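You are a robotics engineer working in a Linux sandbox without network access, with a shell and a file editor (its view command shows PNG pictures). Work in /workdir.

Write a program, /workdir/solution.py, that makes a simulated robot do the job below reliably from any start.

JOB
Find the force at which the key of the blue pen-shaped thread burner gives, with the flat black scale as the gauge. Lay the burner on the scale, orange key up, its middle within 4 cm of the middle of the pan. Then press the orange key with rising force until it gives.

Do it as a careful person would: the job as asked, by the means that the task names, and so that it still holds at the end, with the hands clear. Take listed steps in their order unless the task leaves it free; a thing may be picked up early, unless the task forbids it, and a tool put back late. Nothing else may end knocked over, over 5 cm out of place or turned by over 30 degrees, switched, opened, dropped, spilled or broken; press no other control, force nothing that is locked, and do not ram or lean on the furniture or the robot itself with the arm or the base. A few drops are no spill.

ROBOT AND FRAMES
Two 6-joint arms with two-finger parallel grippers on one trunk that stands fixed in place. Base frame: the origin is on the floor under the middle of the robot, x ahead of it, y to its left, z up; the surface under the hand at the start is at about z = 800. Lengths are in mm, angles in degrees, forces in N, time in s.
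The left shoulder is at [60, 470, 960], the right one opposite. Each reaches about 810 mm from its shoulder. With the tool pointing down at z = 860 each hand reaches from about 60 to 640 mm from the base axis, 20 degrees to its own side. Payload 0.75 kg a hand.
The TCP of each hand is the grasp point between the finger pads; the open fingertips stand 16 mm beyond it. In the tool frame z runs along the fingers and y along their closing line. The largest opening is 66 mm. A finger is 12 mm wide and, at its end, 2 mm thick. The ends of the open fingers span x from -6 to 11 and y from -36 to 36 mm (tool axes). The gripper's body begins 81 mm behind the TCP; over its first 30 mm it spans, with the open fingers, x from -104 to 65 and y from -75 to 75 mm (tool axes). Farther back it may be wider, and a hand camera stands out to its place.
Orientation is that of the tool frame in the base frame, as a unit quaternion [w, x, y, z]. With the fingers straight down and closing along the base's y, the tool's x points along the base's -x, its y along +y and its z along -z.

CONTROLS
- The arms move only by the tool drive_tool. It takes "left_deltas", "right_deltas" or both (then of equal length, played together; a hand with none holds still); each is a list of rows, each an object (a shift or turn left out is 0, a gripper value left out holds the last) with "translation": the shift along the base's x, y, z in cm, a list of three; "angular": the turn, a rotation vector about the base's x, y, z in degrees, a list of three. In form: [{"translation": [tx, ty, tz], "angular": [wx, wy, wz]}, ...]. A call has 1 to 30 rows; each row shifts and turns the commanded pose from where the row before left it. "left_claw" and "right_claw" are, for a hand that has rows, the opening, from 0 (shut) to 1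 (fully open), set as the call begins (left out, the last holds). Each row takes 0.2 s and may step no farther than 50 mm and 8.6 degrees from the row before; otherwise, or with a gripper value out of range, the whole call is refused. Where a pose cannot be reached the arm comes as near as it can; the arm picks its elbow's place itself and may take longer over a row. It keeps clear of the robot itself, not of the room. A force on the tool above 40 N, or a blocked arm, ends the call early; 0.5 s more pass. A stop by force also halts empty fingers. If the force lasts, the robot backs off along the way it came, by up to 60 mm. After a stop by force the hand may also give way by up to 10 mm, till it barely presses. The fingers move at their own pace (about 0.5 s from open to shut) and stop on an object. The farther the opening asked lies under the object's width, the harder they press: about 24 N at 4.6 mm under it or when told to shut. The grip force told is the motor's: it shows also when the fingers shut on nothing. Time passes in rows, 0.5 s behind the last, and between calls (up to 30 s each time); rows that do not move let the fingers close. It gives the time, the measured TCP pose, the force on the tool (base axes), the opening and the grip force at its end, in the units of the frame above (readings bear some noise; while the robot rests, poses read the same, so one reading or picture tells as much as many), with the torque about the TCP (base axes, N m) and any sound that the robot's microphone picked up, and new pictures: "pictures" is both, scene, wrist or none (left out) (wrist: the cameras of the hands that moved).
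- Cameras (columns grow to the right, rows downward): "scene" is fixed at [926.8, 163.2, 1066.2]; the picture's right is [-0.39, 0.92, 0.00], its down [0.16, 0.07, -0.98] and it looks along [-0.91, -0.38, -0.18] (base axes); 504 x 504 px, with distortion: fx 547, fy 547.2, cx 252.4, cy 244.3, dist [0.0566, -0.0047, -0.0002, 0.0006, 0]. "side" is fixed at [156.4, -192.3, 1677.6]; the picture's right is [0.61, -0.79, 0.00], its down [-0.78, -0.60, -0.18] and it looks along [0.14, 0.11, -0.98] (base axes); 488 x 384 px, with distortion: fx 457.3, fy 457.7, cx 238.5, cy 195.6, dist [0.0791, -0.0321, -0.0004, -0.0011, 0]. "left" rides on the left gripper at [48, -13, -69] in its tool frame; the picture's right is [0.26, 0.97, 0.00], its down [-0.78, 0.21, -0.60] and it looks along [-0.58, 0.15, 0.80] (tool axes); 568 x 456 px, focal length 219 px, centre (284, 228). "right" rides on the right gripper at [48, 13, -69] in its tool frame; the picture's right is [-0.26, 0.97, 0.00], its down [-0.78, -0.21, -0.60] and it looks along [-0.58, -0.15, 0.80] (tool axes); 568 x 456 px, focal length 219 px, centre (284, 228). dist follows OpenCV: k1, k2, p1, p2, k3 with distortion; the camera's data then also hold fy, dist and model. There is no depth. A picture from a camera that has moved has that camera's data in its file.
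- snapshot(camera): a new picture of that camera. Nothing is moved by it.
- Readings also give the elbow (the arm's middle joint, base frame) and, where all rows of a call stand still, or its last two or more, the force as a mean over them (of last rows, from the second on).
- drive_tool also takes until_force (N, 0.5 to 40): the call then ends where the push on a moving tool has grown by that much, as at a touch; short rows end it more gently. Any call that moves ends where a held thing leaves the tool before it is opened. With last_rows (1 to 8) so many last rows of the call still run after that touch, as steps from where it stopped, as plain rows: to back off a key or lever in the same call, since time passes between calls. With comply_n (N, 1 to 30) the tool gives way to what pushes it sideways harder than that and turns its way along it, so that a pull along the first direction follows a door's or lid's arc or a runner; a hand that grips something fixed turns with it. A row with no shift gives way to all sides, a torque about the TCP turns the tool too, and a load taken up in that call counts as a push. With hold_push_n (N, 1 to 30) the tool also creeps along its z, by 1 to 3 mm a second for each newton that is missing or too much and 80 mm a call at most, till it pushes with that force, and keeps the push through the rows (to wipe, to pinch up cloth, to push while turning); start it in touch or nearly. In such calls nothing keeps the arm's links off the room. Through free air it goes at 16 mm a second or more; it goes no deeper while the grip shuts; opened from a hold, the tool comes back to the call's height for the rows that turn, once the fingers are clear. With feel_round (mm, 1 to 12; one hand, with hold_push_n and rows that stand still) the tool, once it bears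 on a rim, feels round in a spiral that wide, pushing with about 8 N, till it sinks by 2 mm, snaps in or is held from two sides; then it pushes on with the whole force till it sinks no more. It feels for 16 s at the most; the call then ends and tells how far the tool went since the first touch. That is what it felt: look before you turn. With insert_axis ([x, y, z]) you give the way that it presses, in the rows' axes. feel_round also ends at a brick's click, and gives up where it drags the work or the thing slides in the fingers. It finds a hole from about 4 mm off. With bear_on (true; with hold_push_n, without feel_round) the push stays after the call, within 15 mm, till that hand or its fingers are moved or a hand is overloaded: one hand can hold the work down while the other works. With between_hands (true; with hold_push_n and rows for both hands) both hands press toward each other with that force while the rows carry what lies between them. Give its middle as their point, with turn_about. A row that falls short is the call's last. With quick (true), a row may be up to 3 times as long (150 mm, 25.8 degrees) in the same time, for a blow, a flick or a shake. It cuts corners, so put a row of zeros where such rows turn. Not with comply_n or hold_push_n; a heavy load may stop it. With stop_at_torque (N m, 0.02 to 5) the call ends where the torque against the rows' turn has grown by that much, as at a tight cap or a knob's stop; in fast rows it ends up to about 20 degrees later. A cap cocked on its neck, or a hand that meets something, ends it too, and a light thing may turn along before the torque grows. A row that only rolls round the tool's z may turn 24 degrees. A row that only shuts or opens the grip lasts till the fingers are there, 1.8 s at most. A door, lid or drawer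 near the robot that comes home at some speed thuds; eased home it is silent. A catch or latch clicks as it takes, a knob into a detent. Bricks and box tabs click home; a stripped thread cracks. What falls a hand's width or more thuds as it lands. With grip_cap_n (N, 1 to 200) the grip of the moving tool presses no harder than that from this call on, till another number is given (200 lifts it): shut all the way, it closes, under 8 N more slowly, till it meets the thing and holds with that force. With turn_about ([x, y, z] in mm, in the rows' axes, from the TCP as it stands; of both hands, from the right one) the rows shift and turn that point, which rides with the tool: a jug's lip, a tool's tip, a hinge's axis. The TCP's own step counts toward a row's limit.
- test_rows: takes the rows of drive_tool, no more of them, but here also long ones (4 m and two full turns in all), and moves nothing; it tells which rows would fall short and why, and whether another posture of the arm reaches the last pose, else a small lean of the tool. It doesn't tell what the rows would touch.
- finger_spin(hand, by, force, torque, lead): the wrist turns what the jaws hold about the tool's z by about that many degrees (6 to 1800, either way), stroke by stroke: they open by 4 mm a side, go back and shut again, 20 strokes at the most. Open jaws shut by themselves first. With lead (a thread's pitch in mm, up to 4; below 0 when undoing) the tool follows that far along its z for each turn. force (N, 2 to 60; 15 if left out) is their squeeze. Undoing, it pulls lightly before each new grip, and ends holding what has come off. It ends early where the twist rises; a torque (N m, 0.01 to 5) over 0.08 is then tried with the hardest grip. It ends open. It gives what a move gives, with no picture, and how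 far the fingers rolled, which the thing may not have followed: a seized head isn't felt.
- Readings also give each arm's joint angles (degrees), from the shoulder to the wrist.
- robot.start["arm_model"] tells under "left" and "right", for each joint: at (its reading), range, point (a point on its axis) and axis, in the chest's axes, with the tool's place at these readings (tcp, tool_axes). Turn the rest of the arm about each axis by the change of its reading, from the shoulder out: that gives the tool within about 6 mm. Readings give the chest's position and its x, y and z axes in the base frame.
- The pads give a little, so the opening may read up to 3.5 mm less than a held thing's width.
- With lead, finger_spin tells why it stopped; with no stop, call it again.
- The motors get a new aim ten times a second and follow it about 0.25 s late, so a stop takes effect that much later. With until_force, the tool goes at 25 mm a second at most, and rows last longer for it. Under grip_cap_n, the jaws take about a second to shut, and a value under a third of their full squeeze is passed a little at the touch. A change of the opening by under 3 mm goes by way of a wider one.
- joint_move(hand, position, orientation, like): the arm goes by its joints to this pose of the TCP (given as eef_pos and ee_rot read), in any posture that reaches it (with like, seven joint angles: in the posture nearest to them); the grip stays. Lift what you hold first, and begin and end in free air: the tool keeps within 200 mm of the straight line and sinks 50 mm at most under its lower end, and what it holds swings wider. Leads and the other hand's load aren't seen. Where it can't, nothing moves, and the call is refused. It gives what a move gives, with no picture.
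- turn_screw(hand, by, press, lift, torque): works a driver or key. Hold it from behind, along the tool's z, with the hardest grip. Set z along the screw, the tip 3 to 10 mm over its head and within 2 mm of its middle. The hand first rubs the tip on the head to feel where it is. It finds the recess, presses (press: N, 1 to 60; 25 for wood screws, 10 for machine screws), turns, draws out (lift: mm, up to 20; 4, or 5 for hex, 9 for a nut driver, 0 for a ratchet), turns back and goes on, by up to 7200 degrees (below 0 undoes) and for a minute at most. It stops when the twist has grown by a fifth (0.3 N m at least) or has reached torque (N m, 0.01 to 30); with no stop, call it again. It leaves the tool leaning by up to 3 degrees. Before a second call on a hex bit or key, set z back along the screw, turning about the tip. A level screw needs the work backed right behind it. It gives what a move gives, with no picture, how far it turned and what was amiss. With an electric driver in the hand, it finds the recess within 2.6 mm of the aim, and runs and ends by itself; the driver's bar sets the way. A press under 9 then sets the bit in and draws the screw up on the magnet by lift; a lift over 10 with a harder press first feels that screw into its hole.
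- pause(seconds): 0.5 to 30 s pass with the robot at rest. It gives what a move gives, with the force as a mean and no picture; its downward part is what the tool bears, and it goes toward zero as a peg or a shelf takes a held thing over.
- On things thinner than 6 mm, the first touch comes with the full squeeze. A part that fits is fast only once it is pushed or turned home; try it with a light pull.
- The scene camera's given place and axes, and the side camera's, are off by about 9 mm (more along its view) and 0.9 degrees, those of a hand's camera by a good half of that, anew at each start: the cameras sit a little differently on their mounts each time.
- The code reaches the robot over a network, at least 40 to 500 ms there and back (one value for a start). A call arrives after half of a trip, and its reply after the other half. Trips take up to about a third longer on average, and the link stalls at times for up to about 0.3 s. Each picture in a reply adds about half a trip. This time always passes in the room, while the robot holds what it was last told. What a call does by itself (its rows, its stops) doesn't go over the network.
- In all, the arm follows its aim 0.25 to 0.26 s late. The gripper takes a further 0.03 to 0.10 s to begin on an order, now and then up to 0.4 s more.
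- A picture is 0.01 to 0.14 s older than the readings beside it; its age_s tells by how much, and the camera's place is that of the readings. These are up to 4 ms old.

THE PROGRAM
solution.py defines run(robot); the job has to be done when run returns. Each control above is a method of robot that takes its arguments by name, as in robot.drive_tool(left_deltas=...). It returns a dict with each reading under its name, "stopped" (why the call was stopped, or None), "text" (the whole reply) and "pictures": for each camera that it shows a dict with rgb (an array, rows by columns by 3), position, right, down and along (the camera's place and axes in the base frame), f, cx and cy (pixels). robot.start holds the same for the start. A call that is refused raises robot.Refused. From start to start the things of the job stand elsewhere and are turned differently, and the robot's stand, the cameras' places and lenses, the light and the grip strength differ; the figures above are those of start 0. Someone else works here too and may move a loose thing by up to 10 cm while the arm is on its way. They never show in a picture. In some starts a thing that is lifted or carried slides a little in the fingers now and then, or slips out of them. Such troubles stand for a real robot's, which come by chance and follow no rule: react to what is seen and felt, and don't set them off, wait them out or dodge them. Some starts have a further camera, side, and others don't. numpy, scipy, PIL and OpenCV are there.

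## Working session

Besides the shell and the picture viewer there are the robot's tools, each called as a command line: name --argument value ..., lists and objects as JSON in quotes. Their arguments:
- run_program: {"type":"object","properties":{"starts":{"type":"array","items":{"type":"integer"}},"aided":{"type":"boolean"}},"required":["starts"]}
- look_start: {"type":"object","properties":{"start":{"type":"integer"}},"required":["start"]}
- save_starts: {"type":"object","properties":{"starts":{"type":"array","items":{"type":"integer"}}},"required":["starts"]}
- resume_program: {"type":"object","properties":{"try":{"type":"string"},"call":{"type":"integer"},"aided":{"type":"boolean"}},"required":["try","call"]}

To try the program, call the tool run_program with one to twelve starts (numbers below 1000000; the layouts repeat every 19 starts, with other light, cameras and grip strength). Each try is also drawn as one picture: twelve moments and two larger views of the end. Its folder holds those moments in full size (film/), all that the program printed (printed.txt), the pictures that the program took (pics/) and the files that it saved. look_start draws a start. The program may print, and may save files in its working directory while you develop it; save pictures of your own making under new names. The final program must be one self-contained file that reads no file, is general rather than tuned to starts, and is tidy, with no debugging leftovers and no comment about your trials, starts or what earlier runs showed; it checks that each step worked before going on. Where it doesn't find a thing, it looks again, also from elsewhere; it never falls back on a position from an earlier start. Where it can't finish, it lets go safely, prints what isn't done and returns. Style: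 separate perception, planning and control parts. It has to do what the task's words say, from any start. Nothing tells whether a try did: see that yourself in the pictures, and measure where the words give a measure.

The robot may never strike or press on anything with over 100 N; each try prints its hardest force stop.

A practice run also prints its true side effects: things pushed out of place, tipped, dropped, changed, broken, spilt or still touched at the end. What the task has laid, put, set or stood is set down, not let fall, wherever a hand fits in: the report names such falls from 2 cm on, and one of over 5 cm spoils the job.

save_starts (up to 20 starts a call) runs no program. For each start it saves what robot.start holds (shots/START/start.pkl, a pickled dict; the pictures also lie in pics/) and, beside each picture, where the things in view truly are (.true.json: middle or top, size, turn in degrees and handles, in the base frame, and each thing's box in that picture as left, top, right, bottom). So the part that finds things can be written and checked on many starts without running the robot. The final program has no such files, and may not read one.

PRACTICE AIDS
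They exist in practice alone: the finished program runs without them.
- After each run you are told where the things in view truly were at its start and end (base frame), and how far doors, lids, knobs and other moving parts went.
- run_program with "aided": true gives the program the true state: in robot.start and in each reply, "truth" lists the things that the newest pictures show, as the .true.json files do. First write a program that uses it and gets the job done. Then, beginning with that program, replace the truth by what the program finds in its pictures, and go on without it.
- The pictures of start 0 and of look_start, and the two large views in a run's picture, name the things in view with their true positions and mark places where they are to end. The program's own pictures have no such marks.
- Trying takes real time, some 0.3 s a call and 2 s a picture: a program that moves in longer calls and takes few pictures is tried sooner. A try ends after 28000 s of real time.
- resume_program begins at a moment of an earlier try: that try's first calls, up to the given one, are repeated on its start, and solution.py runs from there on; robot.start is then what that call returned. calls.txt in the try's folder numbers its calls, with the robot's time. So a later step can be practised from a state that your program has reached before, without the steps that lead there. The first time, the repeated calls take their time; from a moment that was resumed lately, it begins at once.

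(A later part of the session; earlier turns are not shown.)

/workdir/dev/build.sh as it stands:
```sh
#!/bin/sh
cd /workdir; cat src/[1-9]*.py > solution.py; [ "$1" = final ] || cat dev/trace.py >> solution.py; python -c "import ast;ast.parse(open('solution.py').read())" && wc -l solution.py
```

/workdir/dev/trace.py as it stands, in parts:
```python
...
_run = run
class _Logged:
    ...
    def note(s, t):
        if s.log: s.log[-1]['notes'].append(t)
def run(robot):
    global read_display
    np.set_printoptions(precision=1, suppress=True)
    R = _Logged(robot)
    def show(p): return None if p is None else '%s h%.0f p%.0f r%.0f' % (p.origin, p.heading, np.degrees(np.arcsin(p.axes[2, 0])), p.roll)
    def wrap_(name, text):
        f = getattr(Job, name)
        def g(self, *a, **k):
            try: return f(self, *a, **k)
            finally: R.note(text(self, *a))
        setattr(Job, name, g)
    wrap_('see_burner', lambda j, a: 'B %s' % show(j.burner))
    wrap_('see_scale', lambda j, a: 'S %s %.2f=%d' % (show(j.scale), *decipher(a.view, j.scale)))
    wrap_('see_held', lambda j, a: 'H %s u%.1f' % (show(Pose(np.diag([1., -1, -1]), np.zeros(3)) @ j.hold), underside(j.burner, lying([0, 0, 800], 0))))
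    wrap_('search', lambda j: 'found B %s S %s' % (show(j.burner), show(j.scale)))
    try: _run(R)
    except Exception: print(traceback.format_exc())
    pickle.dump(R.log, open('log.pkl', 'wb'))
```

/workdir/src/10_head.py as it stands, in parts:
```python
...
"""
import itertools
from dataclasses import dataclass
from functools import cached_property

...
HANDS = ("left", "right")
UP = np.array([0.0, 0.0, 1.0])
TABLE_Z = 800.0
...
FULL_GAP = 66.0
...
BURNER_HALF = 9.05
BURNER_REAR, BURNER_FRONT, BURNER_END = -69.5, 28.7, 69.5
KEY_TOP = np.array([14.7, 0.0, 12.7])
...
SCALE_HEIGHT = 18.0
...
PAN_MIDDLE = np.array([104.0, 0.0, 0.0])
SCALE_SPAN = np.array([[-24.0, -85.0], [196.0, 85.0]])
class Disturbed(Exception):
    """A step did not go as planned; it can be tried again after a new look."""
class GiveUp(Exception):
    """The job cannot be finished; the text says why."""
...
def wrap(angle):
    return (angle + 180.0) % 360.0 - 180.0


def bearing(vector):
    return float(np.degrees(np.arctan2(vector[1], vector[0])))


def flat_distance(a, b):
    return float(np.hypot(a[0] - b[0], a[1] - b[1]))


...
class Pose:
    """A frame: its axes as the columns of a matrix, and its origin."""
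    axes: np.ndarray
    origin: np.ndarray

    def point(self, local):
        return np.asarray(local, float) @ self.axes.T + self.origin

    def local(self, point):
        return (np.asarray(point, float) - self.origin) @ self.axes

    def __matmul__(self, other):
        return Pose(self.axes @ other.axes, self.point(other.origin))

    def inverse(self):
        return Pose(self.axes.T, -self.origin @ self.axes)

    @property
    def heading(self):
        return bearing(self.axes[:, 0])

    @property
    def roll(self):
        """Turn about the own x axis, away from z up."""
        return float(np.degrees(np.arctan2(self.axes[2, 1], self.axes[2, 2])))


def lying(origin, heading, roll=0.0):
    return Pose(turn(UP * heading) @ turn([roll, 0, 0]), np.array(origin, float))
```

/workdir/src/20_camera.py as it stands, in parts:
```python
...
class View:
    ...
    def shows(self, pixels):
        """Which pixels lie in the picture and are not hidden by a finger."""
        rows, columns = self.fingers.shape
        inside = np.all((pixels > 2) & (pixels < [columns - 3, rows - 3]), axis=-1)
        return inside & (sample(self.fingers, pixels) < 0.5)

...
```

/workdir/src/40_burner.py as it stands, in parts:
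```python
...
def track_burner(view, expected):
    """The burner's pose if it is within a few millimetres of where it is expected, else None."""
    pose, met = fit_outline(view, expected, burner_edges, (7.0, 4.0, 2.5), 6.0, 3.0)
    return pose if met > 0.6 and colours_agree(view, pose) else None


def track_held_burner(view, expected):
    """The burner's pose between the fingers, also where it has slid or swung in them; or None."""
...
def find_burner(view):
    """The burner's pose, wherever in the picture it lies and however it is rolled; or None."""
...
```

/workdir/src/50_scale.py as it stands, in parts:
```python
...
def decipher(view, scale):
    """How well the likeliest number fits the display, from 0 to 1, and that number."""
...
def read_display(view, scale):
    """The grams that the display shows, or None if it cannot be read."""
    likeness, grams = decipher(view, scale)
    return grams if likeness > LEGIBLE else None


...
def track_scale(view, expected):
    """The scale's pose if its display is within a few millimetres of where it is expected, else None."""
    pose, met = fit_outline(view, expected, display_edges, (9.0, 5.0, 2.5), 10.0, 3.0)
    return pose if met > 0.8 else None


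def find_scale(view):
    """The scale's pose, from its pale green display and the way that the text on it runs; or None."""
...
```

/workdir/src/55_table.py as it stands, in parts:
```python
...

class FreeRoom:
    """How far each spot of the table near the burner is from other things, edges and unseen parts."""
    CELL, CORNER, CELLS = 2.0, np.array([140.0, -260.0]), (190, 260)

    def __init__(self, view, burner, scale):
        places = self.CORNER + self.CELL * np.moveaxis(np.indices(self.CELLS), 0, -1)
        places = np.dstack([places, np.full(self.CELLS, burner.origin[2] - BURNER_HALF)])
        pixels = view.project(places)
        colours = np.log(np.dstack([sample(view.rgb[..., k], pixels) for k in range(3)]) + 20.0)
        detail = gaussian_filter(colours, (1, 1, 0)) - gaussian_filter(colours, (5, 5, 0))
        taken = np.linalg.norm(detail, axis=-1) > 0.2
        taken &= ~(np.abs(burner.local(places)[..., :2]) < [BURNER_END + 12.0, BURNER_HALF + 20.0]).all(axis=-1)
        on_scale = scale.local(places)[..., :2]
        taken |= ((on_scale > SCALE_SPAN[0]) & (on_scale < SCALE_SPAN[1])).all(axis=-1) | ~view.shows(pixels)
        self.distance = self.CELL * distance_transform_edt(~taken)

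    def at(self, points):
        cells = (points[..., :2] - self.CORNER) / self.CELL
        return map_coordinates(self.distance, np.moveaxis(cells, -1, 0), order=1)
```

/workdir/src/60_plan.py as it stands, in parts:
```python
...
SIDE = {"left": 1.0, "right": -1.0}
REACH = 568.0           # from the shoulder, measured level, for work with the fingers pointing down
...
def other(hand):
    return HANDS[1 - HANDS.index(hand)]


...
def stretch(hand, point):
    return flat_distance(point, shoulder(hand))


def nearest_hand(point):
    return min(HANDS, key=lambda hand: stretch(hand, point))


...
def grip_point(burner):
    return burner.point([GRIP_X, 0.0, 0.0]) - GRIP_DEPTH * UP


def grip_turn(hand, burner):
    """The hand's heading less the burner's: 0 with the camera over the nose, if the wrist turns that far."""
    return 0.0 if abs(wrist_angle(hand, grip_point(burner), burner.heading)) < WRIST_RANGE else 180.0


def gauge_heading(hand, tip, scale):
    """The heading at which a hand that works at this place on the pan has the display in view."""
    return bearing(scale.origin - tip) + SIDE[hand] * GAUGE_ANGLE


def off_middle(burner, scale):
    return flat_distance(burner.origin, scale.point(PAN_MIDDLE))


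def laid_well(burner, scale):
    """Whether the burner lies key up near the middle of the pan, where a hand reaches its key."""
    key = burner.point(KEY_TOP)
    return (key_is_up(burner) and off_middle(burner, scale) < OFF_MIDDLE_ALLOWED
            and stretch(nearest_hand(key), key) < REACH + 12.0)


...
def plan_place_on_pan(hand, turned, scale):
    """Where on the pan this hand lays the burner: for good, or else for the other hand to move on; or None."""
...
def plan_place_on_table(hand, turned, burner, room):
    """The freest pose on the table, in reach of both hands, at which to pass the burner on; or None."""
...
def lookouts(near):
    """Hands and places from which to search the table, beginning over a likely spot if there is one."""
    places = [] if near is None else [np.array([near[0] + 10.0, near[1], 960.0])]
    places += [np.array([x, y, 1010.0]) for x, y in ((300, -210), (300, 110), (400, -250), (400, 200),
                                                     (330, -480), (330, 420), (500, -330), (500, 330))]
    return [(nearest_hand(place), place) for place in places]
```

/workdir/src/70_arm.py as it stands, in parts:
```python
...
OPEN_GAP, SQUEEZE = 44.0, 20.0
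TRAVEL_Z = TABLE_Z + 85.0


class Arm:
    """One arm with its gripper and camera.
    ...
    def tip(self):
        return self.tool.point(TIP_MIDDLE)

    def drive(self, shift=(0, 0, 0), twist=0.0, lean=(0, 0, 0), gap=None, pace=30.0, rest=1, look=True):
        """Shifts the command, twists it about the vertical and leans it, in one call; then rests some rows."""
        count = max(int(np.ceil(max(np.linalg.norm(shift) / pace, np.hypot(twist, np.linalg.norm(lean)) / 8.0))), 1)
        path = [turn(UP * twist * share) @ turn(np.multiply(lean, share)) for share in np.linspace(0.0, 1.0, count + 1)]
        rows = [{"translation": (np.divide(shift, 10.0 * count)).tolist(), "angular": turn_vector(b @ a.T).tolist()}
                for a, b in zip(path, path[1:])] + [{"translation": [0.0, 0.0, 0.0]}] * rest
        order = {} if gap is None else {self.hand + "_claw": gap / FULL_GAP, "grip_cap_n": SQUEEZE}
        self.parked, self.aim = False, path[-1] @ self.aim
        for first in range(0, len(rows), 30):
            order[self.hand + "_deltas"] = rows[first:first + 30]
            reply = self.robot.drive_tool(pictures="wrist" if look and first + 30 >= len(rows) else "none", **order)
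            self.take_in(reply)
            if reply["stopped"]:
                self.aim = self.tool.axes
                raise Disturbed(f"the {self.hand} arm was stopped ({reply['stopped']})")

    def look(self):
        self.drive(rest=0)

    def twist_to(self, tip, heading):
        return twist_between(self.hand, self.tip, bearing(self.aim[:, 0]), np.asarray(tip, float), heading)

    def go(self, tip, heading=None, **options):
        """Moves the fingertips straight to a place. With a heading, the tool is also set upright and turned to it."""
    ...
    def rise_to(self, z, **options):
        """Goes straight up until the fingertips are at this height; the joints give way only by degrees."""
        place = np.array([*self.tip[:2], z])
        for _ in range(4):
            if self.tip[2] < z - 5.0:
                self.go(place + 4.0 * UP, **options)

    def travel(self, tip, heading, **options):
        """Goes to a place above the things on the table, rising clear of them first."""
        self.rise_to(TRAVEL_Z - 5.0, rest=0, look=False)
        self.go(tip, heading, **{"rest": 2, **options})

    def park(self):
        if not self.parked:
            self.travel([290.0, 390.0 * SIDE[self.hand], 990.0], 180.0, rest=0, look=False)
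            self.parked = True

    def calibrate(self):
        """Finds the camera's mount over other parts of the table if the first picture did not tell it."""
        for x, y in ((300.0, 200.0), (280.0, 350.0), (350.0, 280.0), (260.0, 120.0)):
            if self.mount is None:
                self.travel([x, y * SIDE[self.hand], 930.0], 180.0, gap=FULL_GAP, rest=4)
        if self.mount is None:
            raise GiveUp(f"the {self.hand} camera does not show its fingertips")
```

```bash
cd /workdir; cat > src/80_job.py <<'EOF'


# ======================================================================================
# Control: the job
# ======================================================================================

CLEARANCE = 20.0        # of the carried burner over the scale: enough to pass, yet low in case it slips
UNDERSIDE = np.array([[BURNER_REAR + 4.0, 0.0, -BURNER_HALF], [BURNER_FRONT - 4.0, 0.0, -BURNER_HALF],
                      [BURNER_END, 0.0, -1.0]])
LEVEL = np.array([1.0, 1.0, 0.0])
TOUCH_GRAMS, MOST_GRAMS, CLOSE_GRAMS = 5, 900, 20
NEWTONS_PER_GRAM = 0.00981


def underside(burner, support=lying([0.0, 0.0, 0.0], 0.0)):
    """The height of the burner's lowest point over a support, or else over the floor."""
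    return float(support.local(burner.point(UNDERSIDE))[:, 2].min())


@dataclass
class Press:
    """One press of the key: the scale's readings, less the burner's weight, just before and just after the click."""
    weight: int
    before: int
    after: int

    @property
    def spread(self):
        return self.after - self.before


class Job:
    """Keeps what is known of burner and scale, and takes the next step that is still missing."""

    def __init__(self, robot):
        self.arms = {hand: Arm(robot, hand) for hand in HANDS}
        self.arm = None
        self.burner = self.scale = self.last_seen = None
        self.hold, self.turned, self.table_z = None, 0.0, TABLE_Z
        self.presses = []

    # ---- Keeping track of things

    def use(self, hand):
        """Takes this arm for the next steps, with the other one out of its way."""
        self.arms[other(hand)].park()
        self.arm = self.arms[hand]
        self.arm.calibrate()

    def search(self):
        """Finds burner and scale, from where the cameras are or else from one lookout after another."""
        views = [arm.view for arm in self.arms.values() if arm.view is not None]
        places = lookouts(self.last_seen)
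        while True:
            for view in views:
                self.burner = self.burner or find_burner(view)
                self.scale = self.scale or find_scale(view)
            if self.burner and self.scale:
                return
            if not places:
                raise GiveUp("the burner cannot be seen" if self.burner is None else "the scale cannot be seen")
            self.use(nearest_hand(places[0]))
            self.arm.travel(places.pop(0), 180.0, gap=FULL_GAP)
            views = [self.arm.view]

    def see_burner(self, leeway):
        """Takes the lying burner's pose from the newest picture; it must be about where it was."""
        before = self.burner
        self.burner = track_burner(self.arm.view, before) or find_burner(self.arm.view)
        self.last_seen = (self.burner or before).origin
        if self.burner is None:
            raise Disturbed("the burner is not where it was")
        turned = abs(wrap(self.burner.heading - before.heading))
        if flat_distance(self.burner.origin, before.origin) > leeway or turned > 15.0:
            raise Disturbed("the burner has moved")

    def see_scale(self):
        """Takes the scale's pose from the newest picture; tells whether the display shows in it."""
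        scale = find_scale(self.arm.view) or track_scale(self.arm.view, self.scale)
        self.scale = scale or self.scale
        return scale is not None

    def see_held(self):
        """Checks that the burner is still in the hand, and notes how it sits there now."""
        arm = self.arm
        if not arm.grips_barrel:
            raise Disturbed("the burner is not between the fingers")
        self.burner = track_held_burner(arm.view, arm.tool @ self.hold) or arm.tool @ self.hold
        self.hold, self.last_seen = arm.tool.inverse() @ self.burner, self.burner.origin

    def read_scale(self):
        return read_display(self.arm.view, self.scale) if self.see_scale() else None

    # ---- Laying the burner on the scale

    def move_burner(self):
        """Brings the burner to the middle of the pan, or as a first leg into the other hand's reach."""
        hand = carrying_hand(self.burner, self.scale)
        self.use(hand)
        self.turned = grip_turn(hand, self.burner)
        on_pan = plan_place_on_pan(hand, self.turned, self.scale)
        if on_pan is None and hand == nearest_hand(self.scale.point(PAN_MIDDLE)):
            raise GiveUp("the middle of the pan is out of reach")
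        on_table = None if on_pan else self.find_passing_place()
        self.pick_up()
        if on_pan:
            self.lay_on_pan(on_pan)
        else:
            self.carry(lambda: on_table)
            self.set_down()
        self.let_go()
        self.see_burner(leeway=30.0)
        self.see_scale()

    def find_passing_place(self):
        arm = self.arm
        for x in (320.0, 350.0, 290.0):
            arm.travel([x, 70.0 * SIDE[arm.hand], 990.0], 180.0, gap=FULL_GAP)
            self.see_burner(leeway=45.0)
            self.see_scale()
            place = plan_place_on_table(arm.hand, self.turned, self.burner, FreeRoom(arm.view, self.burner, self.scale))
            if place:
                return place
        raise GiveUp("there is no free place at which to pass the burner from hand to hand")

    def pick_up(self):
        """Comes down over the barrel by sight, behind the key, and grips it."""
        arm = self.arm
        arm.travel([*grip_point(self.burner)[:2], TRAVEL_Z], self.burner.heading + self.turned, gap=OPEN_GAP)
        self.see_burner(leeway=45.0)
        for height, aside, above in ((32.0, 5.0, 10.0), (0.0, 4.0, 2.0)):
            for _ in range(5):
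                goal = grip_point(self.burner) + height * UP
                if flat_distance(goal, arm.tip) < aside and arm.tip[2] - goal[2] < above:
                    break
                arm.go(goal, self.burner.heading + self.turned, pace=12.0)
                self.see_burner(leeway=15.0)
            if flat_distance(grip_point(self.burner), arm.tip) > 7.0:
                raise Disturbed("the fingers did not get over the barrel")
        self.hold = arm.tool.inverse() @ self.burner
        self.table_z = underside(self.burner) - SCALE_HEIGHT * over_scale(self.burner.origin, self.scale)
        arm.drive(gap=0.0, rest=6)
        self.see_held()

    def carry(self, goal):
        """Takes the burner over goal() in short stages, low, and looks at it and for the scale after each."""
        arm, stored_lift = self.arm, 0.0
        for _ in range(30):
            climb = self.table_z + SCALE_HEIGHT + CLEARANCE - underside(self.burner)
            way = (grip_point(goal()) - grip_point(self.burner)) * LEVEL
            twist = arm.twist_to(arm.tip + way, goal().heading + self.turned)
            if np.linalg.norm(way) < 7.0 and abs(twist) < 3.0:
                return
            if climb > 8.0:
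                arm.drive(climb * UP, pace=15.0)
                stored_lift = STORED_LIFT
            else:
                share = 1.0 / max(1.0, np.linalg.norm(way) / 60.0, abs(twist) / 48.0)
                arm.go(arm.tip + share * way + (climb - stored_lift) * UP, arm.heading + share * twist, pace=15.0)
                stored_lift = 0.0
            self.see_held()
            self.scale = find_scale(arm.view) or self.scale
        raise Disturbed("the hand did not get to the place for the burner")

    def lay_on_pan(self, place):
        """Takes the burner to a place on the scale, levels it and lowers it until the display shows a load."""
        arm, came_from = self.arm, self.burner
        self.carry(lambda: self.scale @ place)
        if not self.see_scale():
            self.carry(lambda: came_from)
            self.scale = None
            raise Disturbed("the scale is not where it was")
        for _ in range(40):
            height, grams = underside(self.burner, self.scale), self.read_scale()
            if height < -4.0 or (height < 8.0 and grams) or (height < 0.0 and grams is None):
                return
            if height > 7.0:
                lean = 0.7 * np.degrees(np.cross(self.burner.axes[:, 2], self.scale.axes[:, 2]))
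                arm.drive(-min(height - 4.0, 8.0) * UP, lean=lean, pace=8.0)
            else:
                arm.drive(-np.clip(height, 1.2, 2.5) * UP, rest=0)
            self.see_held()
        raise Disturbed("the burner did not come to rest on the pan")

    def set_down(self):
        """Lowers the burner until what is under it stops it."""
        arm, stalls = self.arm, 0
        floor = self.table_z + SCALE_HEIGHT * bool(self.scale and over_scale(self.burner.origin, self.scale))
        for _ in range(30):
            height, before = underside(self.burner) - floor, arm.tip[2]
            if stalls >= 2 or self.burner.origin[2] - BURNER_HALF < floor - 6.0:
                return
            arm.drive(-np.clip(height - 5.0, 2.0, 12.0) * UP, pace=8.0)
            self.see_held()
            stalls = stalls + 1 if height < 6.0 and before - arm.tip[2] < 0.9 else 0

    def let_go(self):
        self.hold = None
        self.arm.drive(gap=OPEN_GAP, rest=4, look=False)
        self.arm.rise_to(TRAVEL_Z - 10.0, rest=0, look=False)
        self.arm.look()

    # ---- Measuring

    def measure(self):
        """Presses the key once, with the display in view, and draws back."""
        self.use(nearest_hand(self.burner.point(KEY_TOP)))
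        key = self.come_over_key()
        self.arm.drive(gap=0.0, rest=4)
        weight = self.read_scale()
        if weight is None or weight < TOUCH_GRAMS:
            raise Disturbed("the scale does not show the burner's weight")
        self.presses.append(self.press_until_click(key, weight))
        self.press_home(self.presses[-1])
        self.arm.rise_to(TRAVEL_Z - 10.0, rest=0, look=False)
        self.arm.drive(gap=OPEN_GAP, rest=4)
        self.see_burner(leeway=15.0)
        self.see_scale()

    def come_over_key(self):
        """Brings the open fingers down to just over the key, by sight; returns the key's place.

        The arm corrects its place truly only while it goes down, so the way is split into stages.
        """
        arm, key = self.arm, self.burner.point(KEY_TOP)
        heading = gauge_heading(arm.hand, key, self.scale)
        arm.travel([*key[:2], TRAVEL_Z], heading, gap=OPEN_GAP)
        self.see_burner(leeway=45.0)
        for height in (26.0, 14.0, 9.0, 6.0):
            self.see_scale()
            key = self.burner.point(KEY_TOP)
            if arm.tip[2] > key[2] + height:
                arm.go(key + height * UP, gauge_heading(arm.hand, key, self.scale), pace=8.0)
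                self.see_burner(leeway=15.0)
        key = self.burner.point(KEY_TOP)
        if not laid_well(self.burner, self.scale):
            raise Disturbed("the burner does not lie well on the pan")
        if flat_distance(key, arm.tip) > 3.5 or arm.tip[2] < key[2] + 2.0:
            raise Disturbed("the fingertips did not come to rest over the key")
        return key

    def press_until_click(self, key, weight):
        """Raises the load on the key by a few grams from look to look until it clicks."""
        arm, load, gain, blind = self.arm, 0, 0, 0
        for _ in range(150):
            height, aside = arm.tip[2] - key[2], (key - arm.tip) * LEVEL
            if load > MOST_GRAMS or height < -8.0 or blind > 3:
                break
            if load >= TOUCH_GRAMS:
                arm.drive((0.0 if gain > 6 else -0.2) * UP, rest=0)
            elif height > 3.0 and np.linalg.norm(aside) > 1.2:
                arm.drive(0.5 * aside, rest=0)
            else:
                arm.drive(-np.clip((height - 2.5) / 3.0, 0.25, 1.2) * UP, rest=0)
            grams = self.read_scale()
            if arm.heard_click:
                return Press(weight, load, MOST_GRAMS if grams is None else max(grams - weight, load))
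            blind = blind + 1 if grams is None else 0
            if grams is not None:
                load, gain = grams - weight, grams - weight - load
        raise Disturbed("the key did not give under a load that could be read")

    def press_home(self, press):
        """Follows the key on to the end of its short travel, where the load rises steeply."""
        grams = press.weight + press.after
        for _ in range(20):
            if grams is None or grams - press.weight > 1.3 * press.before:
                return
            self.arm.drive(-0.25 * UP, rest=0)
            grams = self.read_scale()

    @property
    def measured(self):
        return len(self.presses) >= 3 or any(press.spread <= CLOSE_GRAMS for press in self.presses)

    # ---- The whole

    def free_hand(self):
        """Sets the burner down if it is in the hand, lets go and rises clear."""
        if self.hold is not None and self.arm.grips_barrel:
            with suppress(Disturbed):
                self.set_down()
        with suppress(Disturbed):
            if self.arm.gap < 8.0:
                self.arm.rise_to(TRAVEL_Z - 10.0, rest=0, look=False)
            self.let_go()

    def do(self):
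        for _ in range(16):
            try:
                self.search()
                if not laid_well(self.burner, self.scale):
                    self.move_burner()
                elif not self.measured:
                    self.measure()
                else:
                    return
            except Disturbed as trouble:
                print(f"Looking again, as {trouble}.")
                if self.arm is not None:
                    self.free_hand()
                self.burner = None
        raise GiveUp("too many steps went wrong")

    def report(self):
        if not (self.burner and self.scale and laid_well(self.burner, self.scale)):
            print("Not done: the burner was not seen to lie key up in the middle of the pan.")
        if not self.presses:
            print("Not done: the key was not pressed until it gave, so its force is not known.")
            return
        press = min(self.presses, key=lambda each: each.spread)
        low, high = press.before * NEWTONS_PER_GRAM, press.after * NEWTONS_PER_GRAM
        print(f"The key gives at about {(low + high) / 2:.2f} N: between {press.before} g and {press.after} g "
              f"on the scale, on top of the burner's own {press.weight} g.")


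def run(robot):
    job = Job(robot)
    try:
        job.do()
    except (GiveUp, robot.Refused) as reason:
        print(f"Giving up, as {reason}.")
        if job.hold is not None:
            job.free_hand()
    for arm in job.arms.values():
        with suppress(Disturbed):
            arm.park()
    job.report()
EOF
python - <<'EOF'
import re
s=open('/workdir/src/10_head.py').read()
s=s.replace('import itertools\n','import itertools\nfrom contextlib import suppress\n')
open('/workdir/src/10_head.py','w').write(s)
s=open('/workdir/src/70_arm.py').read()
s=s.replace('TRAVEL_Z = TABLE_Z + 85.0\n','TRAVEL_Z = TABLE_Z + 85.0\nSTORED_LIFT = 10.0      # what friction holds back of a lift comes free in the next level move\n')
s=s.replace('''    def drive(self''','''    @property
    def heading(self):
        return bearing(self.aim[:, 0])

    @property
    def grips_barrel(self):
        return 13.0 < self.gap < 24.0

    def drive(self''').replace('self.tip, bearing(self.aim[:, 0]), np','self.tip, self.heading, np')
open('/workdir/src/70_arm.py','w').write(s)
s=open('/workdir/src/60_plan.py').read()
s=s.replace('return [(nearest_hand(place), place) for place in places]','return places').replace('"""Hands and places from','"""Places from')
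s=s.replace('''def off_middle(''','''def carrying_hand(burner, scale):
    """Of the hands that reach the burner, the one nearer to the pan."""
    grip = grip_point(burner)
    able = [hand for hand in HANDS if stretch(hand, grip) < REACH + 8.0] or [nearest_hand(grip)]
    return min(able, key=lambda hand: stretch(hand, scale.point(PAN_MIDDLE)))


def off_middle(''')
open('/workdir/src/60_plan.py','w').write(s)
s=open('/workdir/src/55_table.py').read()
s=s.replace('''        on_scale = scale.local(places)[..., :2]
        taken |= ((on_scale > SCALE_SPAN[0]) & (on_scale < SCALE_SPAN[1])).all(axis=-1) | ~view.shows(pixels)
''','''        taken |= over_scale(places, scale) | ~view.shows(pixels)
''').replace('''class FreeRoom:''','''def over_scale(points, scale):
    local = scale.local(points)[..., :2]
    return ((local > SCALE_SPAN[0]) & (local < SCALE_SPAN[1])).all(axis=-1)


class FreeRoom:''')
open('/workdir/src/55_table.py','w').write(s)
s=open('/workdir/dev/trace.py').read()
s=s.replace("lambda j, a: 'B","lambda j, *a: 'B").replace("lambda j, a: 'S %s %.2f=%d' % (show(j.scale), *decipher(a.view, j.scale))","lambda j: 'S %s %.2f=%d' % (show(j.scale), *decipher(j.arm.view, j.scale))").replace("lambda j, a: 'H %s u%.1f' % (show(Pose(np.diag([1., -1, -1]), np.zeros(3)) @ j.hold), underside(j.burner, lying([0, 0, 800], 0)))","lambda j: 'H %s u%.1f' % (show(Pose(np.diag([1., -1, -1]), np.zeros(3)) @ j.hold), underside(j.burner) - j.table_z)")
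s=s.replace("""    try: _run(R)""","""    thb = track_held_burner
    def thb2(v, e):
        p = thb(v, e)
        if p is None: R.note('LOSTHELD')
        return p
    globals()['track_held_burner'] = thb2
    try: _run(R)""")
open('/workdir/dev/trace.py','w').write(s)
EOF
dev/build.sh; wc -l src/*
```

```text
1214 solution.py
  103 src/10_head.py
  159 src/20_camera.py
  104 src/30_fit.py
  112 src/40_burner.py
   98 src/50_scale.py
   29 src/55_table.py
  134 src/60_plan.py
  103 src/70_arm.py
  328 src/80_job.py
 1170 total
```

run_program --starts '[39,41,42,43,44,46,47,48,49,50,52,54]'

```text
start 39: the program ran to its end; ended at 685 s after 533 calls; force stops 4, the hardest at 45 N; side effects: none; picture: runs/008_start39/film.png
truly, at the start (base frame, mm): thread burner middle [396.0, -77.0, 809.0], turned -58.0 degrees; tea scale pan top [415.0, 100.0, 818.0], turned -90.0 degrees; thread burner key middle [403.0, -90.0, 821.0], slid to -0.0 (shut 0.0, open 2.0); tea scale tare button middle [311.0, 45.0, 819.0], slid to -0.0 (shut 0.0, open 2.0); tea scale middle [397.0, 100.0, 809.0], turned -90.0 degrees; first tassel lock tip middle [535.0, -61.0, 841.0], turned to 1.1 degrees (shut -80.0, open 80.0); tea cup middle [610.0, 95.0, 866.0], turned -90.0 degrees; second tassel lock tip middle [537.0, -69.0, 843.0], turned to 0.1 degrees (shut -80.0, open 80.0); third tassel lock tip middle [536.0, -76.0, 842.0], turned to 0.1 degrees (shut -80.0, open 80.0); fourth tassel lock tip middle [539.0, -83.0, 842.0], turned to 0.0 degrees (shut -80.0, open 80.0); pencil middle [477.0, -140.0, 804.0], turned -90.0 degrees; fifth tassel lock tip middle [538.0, -91.0, 840.0], turned to 0.0 degrees (shut -80.0, open 80.0); first tassel lock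 middle [569.0, -73.0, 857.0], turned to -0.1 degrees (shut -80.0, open 80.0); second tassel lock middle [569.0, -77.0, 858.0], turned to -0.1 degrees (shut -80.0, open 80.0); third tassel lock middle [568.0, -82.0, 858.0], turned to -0.1 degrees (shut -80.0, open 80.0); fourth tassel lock middle [568.0, -87.0, 858.0], turned to -0.1 degrees (shut -80.0, open 80.0)
truly, at the end (base frame, mm): thread burner middle [462.0, 77.0, 827.0], turned -95.0 degrees; tea scale pan top [420.0, 96.0, 818.0], turned -90.0 degrees; thread burner key middle [472.0, 61.0, 827.0], slid to -0.0 (shut 0.0, open 2.0); filigree pendant middle [543.0, -426.0, 801.0], turned -52.0 degrees; tea cloth middle [563.0, 382.0, 803.0], its own corners [[485.0, 471.0, 804.0], [479.0, 304.0, 803.0], [637.0, 296.0, 803.0], [642.0, 464.0, 803.0]], 100% lying open; yellow paper sheet middle [585.0, -420.0, 800.0], its own corners [[480.0, -272.0, 801.0], [480.0, -568.0, 800.0], [690.0, -568.0, 800.0], [690.0, -272.0, 800.0]], 100% lying open; tea scale middle [402.0, 96.0, 809.0], turned -90.0 degrees; burgundy satin cord middle [592.0, -428.0, 802.0]; pencil middle [477.0, -140.0, 804.0], turned -90.0 degrees; tea spoon middle [560.0, 530.0, 807.0], turned -4.0 degrees; tea scale tare button middle [316.0, 41.0, 819.0], slid to -0.0 (shut 0.0, open 2.0); fifth tassel lock tip middle [538.0, -91.0, 840.0], turned to 0.0 degrees (shut -80.0, open 80.0); fourth tassel lock tip middle [539.0, -83.0, 842.0], turned to 0.0 degrees (shut -80.0, open 80.0); third tassel lock tip middle [536.0, -76.0, 842.0], turned to 0.1 degrees (shut -80.0, open 80.0); fifth tassel lock middle [568.0, -91.0, 857.0], turned to -0.1 degrees (shut -80.0, open 80.0); second tassel lock tip middle [537.0, -69.0, 843.0], turned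 to 0.1 degrees (shut -80.0, open 80.0)
truly, parts that move: thread burner key slides from 0 (shut) to 2 (open) mm: -0 at the start, -0 to -0 on the way, -0 at the end; tea scale tare button slides from 0 (shut) to 2 (open) mm: -0 at the start, -0 to -0 on the way, -0 at the end; first tassel lock tip turns from -80 (shut) to 80 (open) degrees: 1.1 at the start, 1.1 to 1.1 on the way, 1.1 at the end; second tassel lock tip turns from -80 (shut) to 80 (open) degrees: 0.1 at the start, 0.1 to 0.1 on the way, 0.1 at the end; third tassel lock tip turns from -80 (shut) to 80 (open) degrees: 0.1 at the start, 0.1 to 0.1 on the way, 0.1 at the end; fourth tassel lock tip turns from -80 (shut) to 80 (open) degrees: 0 at the start, 0 to 0 on the way, 0 at the end; fifth tassel lock tip turns from -80 (shut) to 80 (open) degrees: 0 at the start, 0 to 0 on the way, 0 at the end; first tassel lock turns from -80 (shut) to 80 (open) degrees: -0.1 at the start, -0.1 to -0.1 on the way, -0.1 at the end
Looking again, as the burner is not between the fingers.
Looking again, as the burner did not come to rest on the pan.
Looking again, as the scale is not where it was.
Looking again, as the burner did not come to rest on the pan.
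Looking again, as the fingers did not get over the barrel.
Looking again, as the burner is not between the fingers.
Looking again, as the left arm was stopped (stopped in row 2 (left hand): the held thing left the tool; the commanded pose is now the measured one).
Looking again, as the burner did not come to rest on the pan.
Looking again, as the left arm was stopped (stopped in row 2 (left hand): the held thing left the tool; the commanded pose is now the measured one).
Looking again, as the burner did not come to rest on the pan.
Looking again, as the burner is not between the fingers.
Looking again, as the left arm was stopped (stopped in row 2 (left hand): the force on the tool passed its limit at 40 N (the readings are from after the stop); the commanded pose is now the measured one).
Looking again, as the burner did not come to rest on the pan.
Looking again, as the burner is not between the fingers.
Looking again, as the left arm was stopped (stopped in row 1 (left hand): the force on the tool passed its limit at 40 N (the readings are from after the stop); the commanded pose is now the measured one).
Giving up, as too many steps went wrong.
Not done: the burner was not seen to lie key up in the middle of the pan.
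Not done: the key was not pressed until it gave, so its force is not known.

start 41: the program ran to its end; ended at 99 s after 56 calls; force stops 0; side effects: none; picture: runs/008_start41/film.png
truly, at the start (base frame, mm): thread burner middle [259.0, -347.0, 809.0], turned 130.0 degrees; tea scale pan top [368.0, -40.0, 818.0], turned -90.0 degrees; thread burner key middle [250.0, -336.0, 821.0], slid to -0.0 (shut 0.0, open 2.0); tea scale tare button middle [264.0, -95.0, 819.0], slid to -0.0 (shut 0.0, open 2.0); tea scale middle [350.0, -40.0, 809.0], turned -90.0 degrees; first tassel lock tip middle [535.0, -61.0, 841.0], turned to 1.1 degrees (shut -80.0, open 80.0); third tassel lock tip middle [536.0, -76.0, 842.0], turned to 0.1 degrees (shut -80.0, open 80.0); second tassel lock tip middle [537.0, -69.0, 843.0], turned to 0.1 degrees (shut -80.0, open 80.0); fourth tassel lock tip middle [539.0, -84.0, 842.0], turned to 0.0 degrees (shut -80.0, open 80.0); fifth tassel lock tip middle [538.0, -91.0, 840.0], turned to 0.0 degrees (shut -80.0, open 80.0); third tassel lock middle [568.0, -82.0, 858.0], turned to -0.1 degrees (shut -80.0, open 80.0); second tassel lock middle [569.0, -78.0, 858.0], turned to -0.1 degrees (shut -80.0, open 80.0); fourth tassel lock middle [568.0, -87.0, 858.0], turned to -0.1 degrees (shut -80.0, open 80.0); first tassel lock middle [569.0, -73.0, 857.0], turned to -0.1 degrees (shut -80.0, open 80.0); fifth tassel lock middle [568.0, -91.0, 857.0], turned to -0.1 degrees (shut -80.0, open 80.0); pencil middle [430.0, -280.0, 804.0], turned -90.0 degrees
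truly, at the end (base frame, mm): thread burner middle [361.0, -37.0, 827.0], turned 89.0 degrees; tea scale pan top [368.0, -40.0, 818.0], turned -90.0 degrees; thread burner key middle [361.0, -23.0, 839.0], slid to -0.0 (shut 0.0, open 2.0); pencil middle [430.0, -280.0, 804.0], turned -90.0 degrees; filigree pendant middle [542.0, -426.0, 801.0], turned -52.0 degrees; tea cloth middle [563.0, 382.0, 803.0], its own corners [[485.0, 471.0, 804.0], [479.0, 304.0, 803.0], [637.0, 296.0, 803.0], [642.0, 463.0, 803.0]], 100% lying open; tea scale tare button middle [264.0, -95.0, 819.0], slid to -0.0 (shut 0.0, open 2.0); yellow paper sheet middle [585.0, -420.0, 800.0], its own corners [[480.0, -272.0, 801.0], [480.0, -569.0, 800.0], [690.0, -569.0, 800.0], [690.0, -272.0, 800.0]], 100% lying open; burgundy satin cord middle [592.0, -428.0, 802.0]; tea scale middle [350.0, -40.0, 809.0], turned -90.0 degrees; fifth tassel lock tip middle [538.0, -91.0, 840.0], turned to 0.0 degrees (shut -80.0, open 80.0); fourth tassel lock tip middle [539.0, -84.0, 842.0], turned to 0.0 degrees (shut -80.0, open 80.0); third tassel lock tip middle [536.0, -76.0, 842.0], turned to 0.1 degrees (shut -80.0, open 80.0); fifth tassel lock middle [568.0, -91.0, 857.0], turned to -0.1 degrees (shut -80.0, open 80.0); fourth tassel lock middle [568.0, -87.0, 858.0], turned to -0.1 degrees (shut -80.0, open 80.0); second tassel lock tip middle [537.0, -69.0, 843.0], turned to 0.1 degrees (shut -80.0, open 80.0)
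truly, parts that move: thread burner key slides from 0 (shut) to 2 (open) mm: -0 at the start, -0 to 1.8 on the way, -0 at the end; tea scale tare button slides from 0 (shut) to 2 (open) mm: -0 at the start, -0 to -0 on the way, -0 at the end; first tassel lock tip turns from -80 (shut) to 80 (open) degrees: 1.1 at the start, 1.1 to 1.1 on the way, 1.1 at the end; third tassel lock tip turns from -80 (shut) to 80 (open) degrees: 0.1 at the start, 0.1 to 0.1 on the way, 0.1 at the end; second tassel lock tip turns from -80 (shut) to 80 (open) degrees: 0.1 at the start, 0.1 to 0.1 on the way, 0.1 at the end; fourth tassel lock tip turns from -80 (shut) to 80 (open) degrees: 0 at the start, 0 to 0 on the way, 0 at the end; fifth tassel lock tip turns from -80 (shut) to 80 (open) degrees: 0 at the start, 0 to 0 on the way, 0 at the end; third tassel lock turns from -80 (shut) to 80 (open) degrees: -0.1 at the start, -0.1 to -0.1 on the way, -0.1 at the end
The key gives at about 1.41 N: between 140 g and 148 g on the scale, on top of the burner's own 48 g.

start 42: the program ran to its end; ended at 130 s after 77 calls; force stops 2, the hardest at 40 N; side effects: burner is still touched; picture: runs/008_start42/film.png
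truly, at the start (base frame, mm): thread burner middle [265.0, -62.0, 809.0], turned 175.0 degrees; tea scale pan top [368.0, 141.0, 818.0], turned -90.0 degrees; thread burner key middle [250.0, -61.0, 821.0], slid to -0.0 (shut 0.0, open 2.0); tea scale middle [350.0, 141.0, 809.0], turned -90.0 degrees; tea scale tare button middle [264.0, 86.0, 819.0], slid to -0.0 (shut 0.0, open 2.0); pencil middle [430.0, -99.0, 804.0], turned -90.0 degrees; fifth tassel lock tip middle [538.0, -91.0, 840.0], turned to 0.0 degrees (shut -80.0, open 80.0); third tassel lock tip middle [536.0, -76.0, 842.0], turned to 0.1 degrees (shut -80.0, open 80.0); fourth tassel lock tip middle [539.0, -84.0, 842.0], turned to 0.0 degrees (shut -80.0, open 80.0); second tassel lock tip middle [537.0, -69.0, 843.0], turned to 0.1 degrees (shut -80.0, open 80.0); first tassel lock tip middle [535.0, -61.0, 841.0], turned to 1.1 degrees (shut -80.0, open 80.0); fifth tassel lock middle [568.0, -91.0, 857.0], turned to -0.1 degrees (shut -80.0, open 80.0); fourth tassel lock middle [568.0, -87.0, 858.0], turned to -0.1 degrees (shut -80.0, open 80.0); third tassel lock middle [568.0, -82.0, 858.0], turned to -0.1 degrees (shut -80.0, open 80.0); second tassel lock middle [569.0, -78.0, 858.0], turned to -0.1 degrees (shut -80.0, open 80.0); first tassel lock middle [569.0, -73.0, 857.0], turned to -0.1 degrees (shut -80.0, open 80.0)
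truly, at the end (base frame, mm): thread burner middle [308.0, 358.0, 963.0], turned -88.0 degrees; tea scale pan top [368.0, 141.0, 818.0], turned -90.0 degrees; thread burner key middle [304.0, 344.0, 974.0], slid to -0.0 (shut 0.0, open 2.0); tea scale middle [350.0, 141.0, 809.0], turned -90.0 degrees; tea cloth middle [563.0, 382.0, 803.0], its own corners [[485.0, 471.0, 804.0], [479.0, 304.0, 803.0], [637.0, 296.0, 803.0], [642.0, 463.0, 803.0]], 100% lying open; tea drawer middle [418.0, 400.0, 694.0], slid to 0.0 (shut 0.0, open 320.0); filigree pendant middle [542.0, -426.0, 801.0], turned -52.0 degrees; craft drawer middle [417.0, -400.0, 694.0], slid to 0.0 (shut 0.0, open 320.0); tea scale tare button middle [264.0, 85.0, 819.0], slid to -0.0 (shut 0.0, open 2.0); yellow paper sheet middle [585.0, -420.0, 800.0], its own corners [[480.0, -272.0, 801.0], [480.0, -569.0, 800.0], [690.0, -569.0, 800.0], [690.0, -272.0, 800.0]], 100% lying open; burgundy satin cord middle [592.0, -428.0, 802.0]; tea spoon middle [560.0, 530.0, 807.0], turned -4.0 degrees; pencil middle [430.0, -99.0, 804.0], turned -90.0 degrees; fifth tassel lock tip middle [538.0, -91.0, 840.0], turned to 0.0 degrees (shut -80.0, open 80.0); fourth tassel lock tip middle [539.0, -84.0, 842.0], turned to 0.0 degrees (shut -80.0, open 80.0); third tassel lock tip middle [536.0, -76.0, 842.0], turned to 0.1 degrees (shut -80.0, open 80.0)
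truly, parts that move: thread burner key slides from 0 (shut) to 2 (open) mm: -0 at the start, -0 to -0 on the way, -0 at the end; tea scale tare button slides from 0 (shut) to 2 (open) mm: -0 at the start, -0 to -0 on the way, -0 at the end; fifth tassel lock tip turns from -80 (shut) to 80 (open) degrees: 0 at the start, 0 to 0 on the way, 0 at the end; third tassel lock tip turns from -80 (shut) to 80 (open) degrees: 0.1 at the start, 0.1 to 0.1 on the way, 0.1 at the end; fourth tassel lock tip turns from -80 (shut) to 80 (open) degrees: 0 at the start, 0 to 0 on the way, 0 at the end; second tassel lock tip turns from -80 (shut) to 80 (open) degrees: 0.1 at the start, 0.1 to 0.1 on the way, 0.1 at the end; first tassel lock tip turns from -80 (shut) to 80 (open) degrees: 1.1 at the start, 1.1 to 1.1 on the way, 1.1 at the end; fifth tassel lock turns from -80 (shut) to 80 (open) degrees: -0.1 at the start, -0.1 to -0.1 on the way, -0.1 at the end
Looking again, as the burner has moved.
Looking again, as the right arm was stopped (stopped in row 3 (right hand): the held thing left the tool; the commanded pose is now the measured one).
Looking again, as the left arm was stopped (stopped in row 2 (left hand): the force on the tool passed its limit at 40 N (the readings are from after the stop); the commanded pose is now the measured one).
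Giving up, as the burner cannot be seen.
Not done: the burner was not seen to lie key up in the middle of the pan.
Not done: the key was not pressed until it gave, so its force is not known.

start 43: the program ran to its end; ended at 119 s after 85 calls; force stops 0; side effects: none; picture: runs/008_start43/film.png
truly, at the start (base frame, mm): thread burner middle [310.0, -100.0, 809.0], turned -142.0 degrees; tea scale pan top [325.0, 50.0, 818.0], turned -90.0 degrees; thread burner key middle [298.0, -109.0, 821.0], slid to -0.0 (shut 0.0, open 2.0); tea scale middle [307.0, 50.0, 809.0], turned -90.0 degrees; tea scale tare button middle [221.0, -5.0, 819.0], slid to -0.0 (shut 0.0, open 2.0); pencil middle [387.0, -190.0, 804.0], turned -90.0 degrees; fifth tassel lock tip middle [538.0, -141.0, 840.0], turned to 0.0 degrees (shut -80.0, open 80.0); fourth tassel lock tip middle [539.0, -134.0, 842.0], turned to 0.0 degrees (shut -80.0, open 80.0); third tassel lock tip middle [536.0, -126.0, 842.0], turned to 0.1 degrees (shut -80.0, open 80.0); second tassel lock tip middle [537.0, -119.0, 843.0], turned to 0.1 degrees (shut -80.0, open 80.0); fifth tassel lock middle [568.0, -141.0, 857.0], turned to -0.1 degrees (shut -80.0, open 80.0); first tassel lock tip middle [535.0, -111.0, 841.0], turned to 1.1 degrees (shut -80.0, open 80.0); fourth tassel lock middle [568.0, -137.0, 858.0], turned to -0.1 degrees (shut -80.0, open 80.0); third tassel lock middle [568.0, -132.0, 858.0], turned to -0.1 degrees (shut -80.0, open 80.0); second tassel lock middle [569.0, -128.0, 858.0], turned to -0.1 degrees (shut -80.0, open 80.0); first tassel lock middle [569.0, -123.0, 857.0], turned to -0.1 degrees (shut -80.0, open 80.0)
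truly, at the end (base frame, mm): thread burner middle [313.0, 52.0, 827.0], turned 87.0 degrees; tea scale pan top [325.0, 50.0, 818.0], turned -90.0 degrees; thread burner key middle [313.0, 66.0, 839.0], slid to -0.0 (shut 0.0, open 2.0); pencil middle [387.0, -190.0, 804.0], turned -90.0 degrees; pendant bead middle [533.0, -464.0, 805.0], turned to -0.6 degrees (shut -80.0, open 80.0); filigree pendant middle [542.0, -476.0, 801.0], turned -52.0 degrees; tea cloth middle [563.0, 332.0, 803.0], its own corners [[485.0, 421.0, 804.0], [479.0, 254.0, 803.0], [637.0, 246.0, 803.0], [642.0, 413.0, 803.0]], 100% lying open; tea drawer middle [418.0, 350.0, 694.0], slid to 0.0 (shut 0.0, open 320.0); craft drawer middle [417.0, -450.0, 694.0], slid to 0.0 (shut 0.0, open 320.0); tea spoon middle [560.0, 480.0, 807.0], turned -4.0 degrees; yellow paper sheet middle [585.0, -470.0, 800.0], its own corners [[480.0, -322.0, 801.0], [480.0, -619.0, 800.0], [690.0, -619.0, 800.0], [690.0, -322.0, 800.0]], 100% lying open; burgundy satin cord middle [592.0, -478.0, 802.0]; fifth tassel lock tip middle [538.0, -141.0, 840.0], turned to 0.0 degrees (shut -80.0, open 80.0); tea scale middle [307.0, 50.0, 809.0], turned -90.0 degrees; fourth tassel lock tip middle [539.0, -134.0, 842.0], turned to 0.0 degrees (shut -80.0, open 80.0); third tassel lock tip middle [536.0, -126.0, 842.0], turned to 0.1 degrees (shut -80.0, open 80.0)
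truly, parts that move: thread burner key slides from 0 (shut) to 2 (open) mm: -0 at the start, -0 to 2 on the way, -0 at the end; tea scale tare button slides from 0 (shut) to 2 (open) mm: -0 at the start, -0 to -0 on the way, -0 at the end; fifth tassel lock tip turns from -80 (shut) to 80 (open) degrees: 0 at the start, 0 to 0 on the way, 0 at the end; fourth tassel lock tip turns from -80 (shut) to 80 (open) degrees: 0 at the start, 0 to 0 on the way, 0 at the end; third tassel lock tip turns from -80 (shut) to 80 (open) degrees: 0.1 at the start, 0.1 to 0.1 on the way, 0.1 at the end; second tassel lock tip turns from -80 (shut) to 80 (open) degrees: 0.1 at the start, 0.1 to 0.1 on the way, 0.1 at the end; fifth tassel lock turns from -80 (shut) to 80 (open) degrees: -0.1 at the start, -0.1 to -0.1 on the way, -0.1 at the end; first tassel lock tip turns from -80 (shut) to 80 (open) degrees: 1.1 at the start, 1.1 to 1.1 on the way, 1.1 at the end
Looking again, as the burner has moved.
The key gives at about 1.44 N: between 143 g and 151 g on the scale, on top of the burner's own 48 g.

start 44: the program ran to its end; ended at 106 s after 73 calls; force stops 0; side effects: none; picture: runs/008_start44/film.png
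truly, at the start (base frame, mm): thread burner middle [279.0, -251.0, 809.0], turned -49.0 degrees; tea scale pan top [368.0, -11.0, 818.0], turned -90.0 degrees; thread burner key middle [289.0, -262.0, 821.0], slid to -0.0 (shut 0.0, open 2.0); tea scale tare button middle [264.0, -66.0, 819.0], slid to -0.0 (shut 0.0, open 2.0); tea scale middle [350.0, -11.0, 809.0], turned -90.0 degrees; first tassel lock tip middle [535.0, -61.0, 841.0], turned to 1.1 degrees (shut -80.0, open 80.0); second tassel lock tip middle [537.0, -69.0, 843.0], turned to 0.1 degrees (shut -80.0, open 80.0); third tassel lock tip middle [536.0, -76.0, 842.0], turned to 0.1 degrees (shut -80.0, open 80.0); fourth tassel lock tip middle [539.0, -83.0, 842.0], turned to 0.0 degrees (shut -80.0, open 80.0); fifth tassel lock tip middle [538.0, -91.0, 840.0], turned to 0.0 degrees (shut -80.0, open 80.0); second tassel lock middle [569.0, -77.0, 858.0], turned to -0.1 degrees (shut -80.0, open 80.0); third tassel lock middle [568.0, -82.0, 858.0], turned to -0.1 degrees (shut -80.0, open 80.0); first tassel lock middle [569.0, -73.0, 857.0], turned to -0.1 degrees (shut -80.0, open 80.0); fourth tassel lock middle [568.0, -87.0, 858.0], turned to -0.1 degrees (shut -80.0, open 80.0); fifth tassel lock middle [568.0, -91.0, 857.0], turned to -0.1 degrees (shut -80.0, open 80.0); pencil middle [430.0, -251.0, 804.0], turned -90.0 degrees
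truly, at the end (base frame, mm): thread burner middle [363.0, -5.0, 827.0], turned 89.0 degrees; tea scale pan top [368.0, -11.0, 818.0], turned -90.0 degrees; thread burner key middle [363.0, 10.0, 839.0], slid to -0.0 (shut 0.0, open 2.0); pencil middle [430.0, -251.0, 804.0], turned -90.0 degrees; filigree pendant middle [543.0, -426.0, 801.0], turned -52.0 degrees; tea cloth middle [563.0, 382.0, 803.0], its own corners [[485.0, 471.0, 804.0], [479.0, 304.0, 803.0], [637.0, 296.0, 803.0], [642.0, 464.0, 803.0]], 100% lying open; yellow paper sheet middle [585.0, -420.0, 800.0], its own corners [[480.0, -272.0, 801.0], [480.0, -568.0, 800.0], [690.0, -568.0, 800.0], [690.0, -272.0, 800.0]], 100% lying open; burgundy satin cord middle [592.0, -428.0, 802.0]; tea scale tare button middle [264.0, -66.0, 819.0], slid to -0.0 (shut 0.0, open 2.0); fifth tassel lock tip middle [538.0, -91.0, 840.0], turned to 0.0 degrees (shut -80.0, open 80.0); fourth tassel lock tip middle [539.0, -83.0, 842.0], turned to 0.0 degrees (shut -80.0, open 80.0); third tassel lock tip middle [536.0, -76.0, 842.0], turned to 0.1 degrees (shut -80.0, open 80.0); fifth tassel lock middle [568.0, -91.0, 857.0], turned to -0.1 degrees (shut -80.0, open 80.0); tea scale middle [350.0, -11.0, 809.0], turned -90.0 degrees; fourth tassel lock middle [568.0, -87.0, 858.0], turned to -0.1 degrees (shut -80.0, open 80.0); second tassel lock tip middle [537.0, -69.0, 843.0], turned to 0.1 degrees (shut -80.0, open 80.0)
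truly, parts that move: thread burner key slides from 0 (shut) to 2 (open) mm: -0 at the start, -0 to 2 on the way, -0 at the end; tea scale tare button slides from 0 (shut) to 2 (open) mm: -0 at the start, -0 to -0 on the way, -0 at the end; first tassel lock tip turns from -80 (shut) to 80 (open) degrees: 1.1 at the start, 1.1 to 1.1 on the way, 1.1 at the end; second tassel lock tip turns from -80 (shut) to 80 (open) degrees: 0.1 at the start, 0.1 to 0.1 on the way, 0.1 at the end; third tassel lock tip turns from -80 (shut) to 80 (open) degrees: 0.1 at the start, 0.1 to 0.1 on the way, 0.1 at the end; fourth tassel lock tip turns from -80 (shut) to 80 (open) degrees: 0 at the start, 0 to 0 on the way, 0 at the end; fifth tassel lock tip turns from -80 (shut) to 80 (open) degrees: 0 at the start, 0 to 0 on the way, 0 at the end; second tassel lock turns from -80 (shut) to 80 (open) degrees: -0.1 at the start, -0.1 to -0.1 on the way, -0.1 at the end
The key gives at about 1.43 N: between 143 g and 149 g on the scale, on top of the burner's own 48 g.

start 46: the program ran to its end; ended at 114 s after 86 calls; force stops 0; side effects: none; picture: runs/008_start46/film.png
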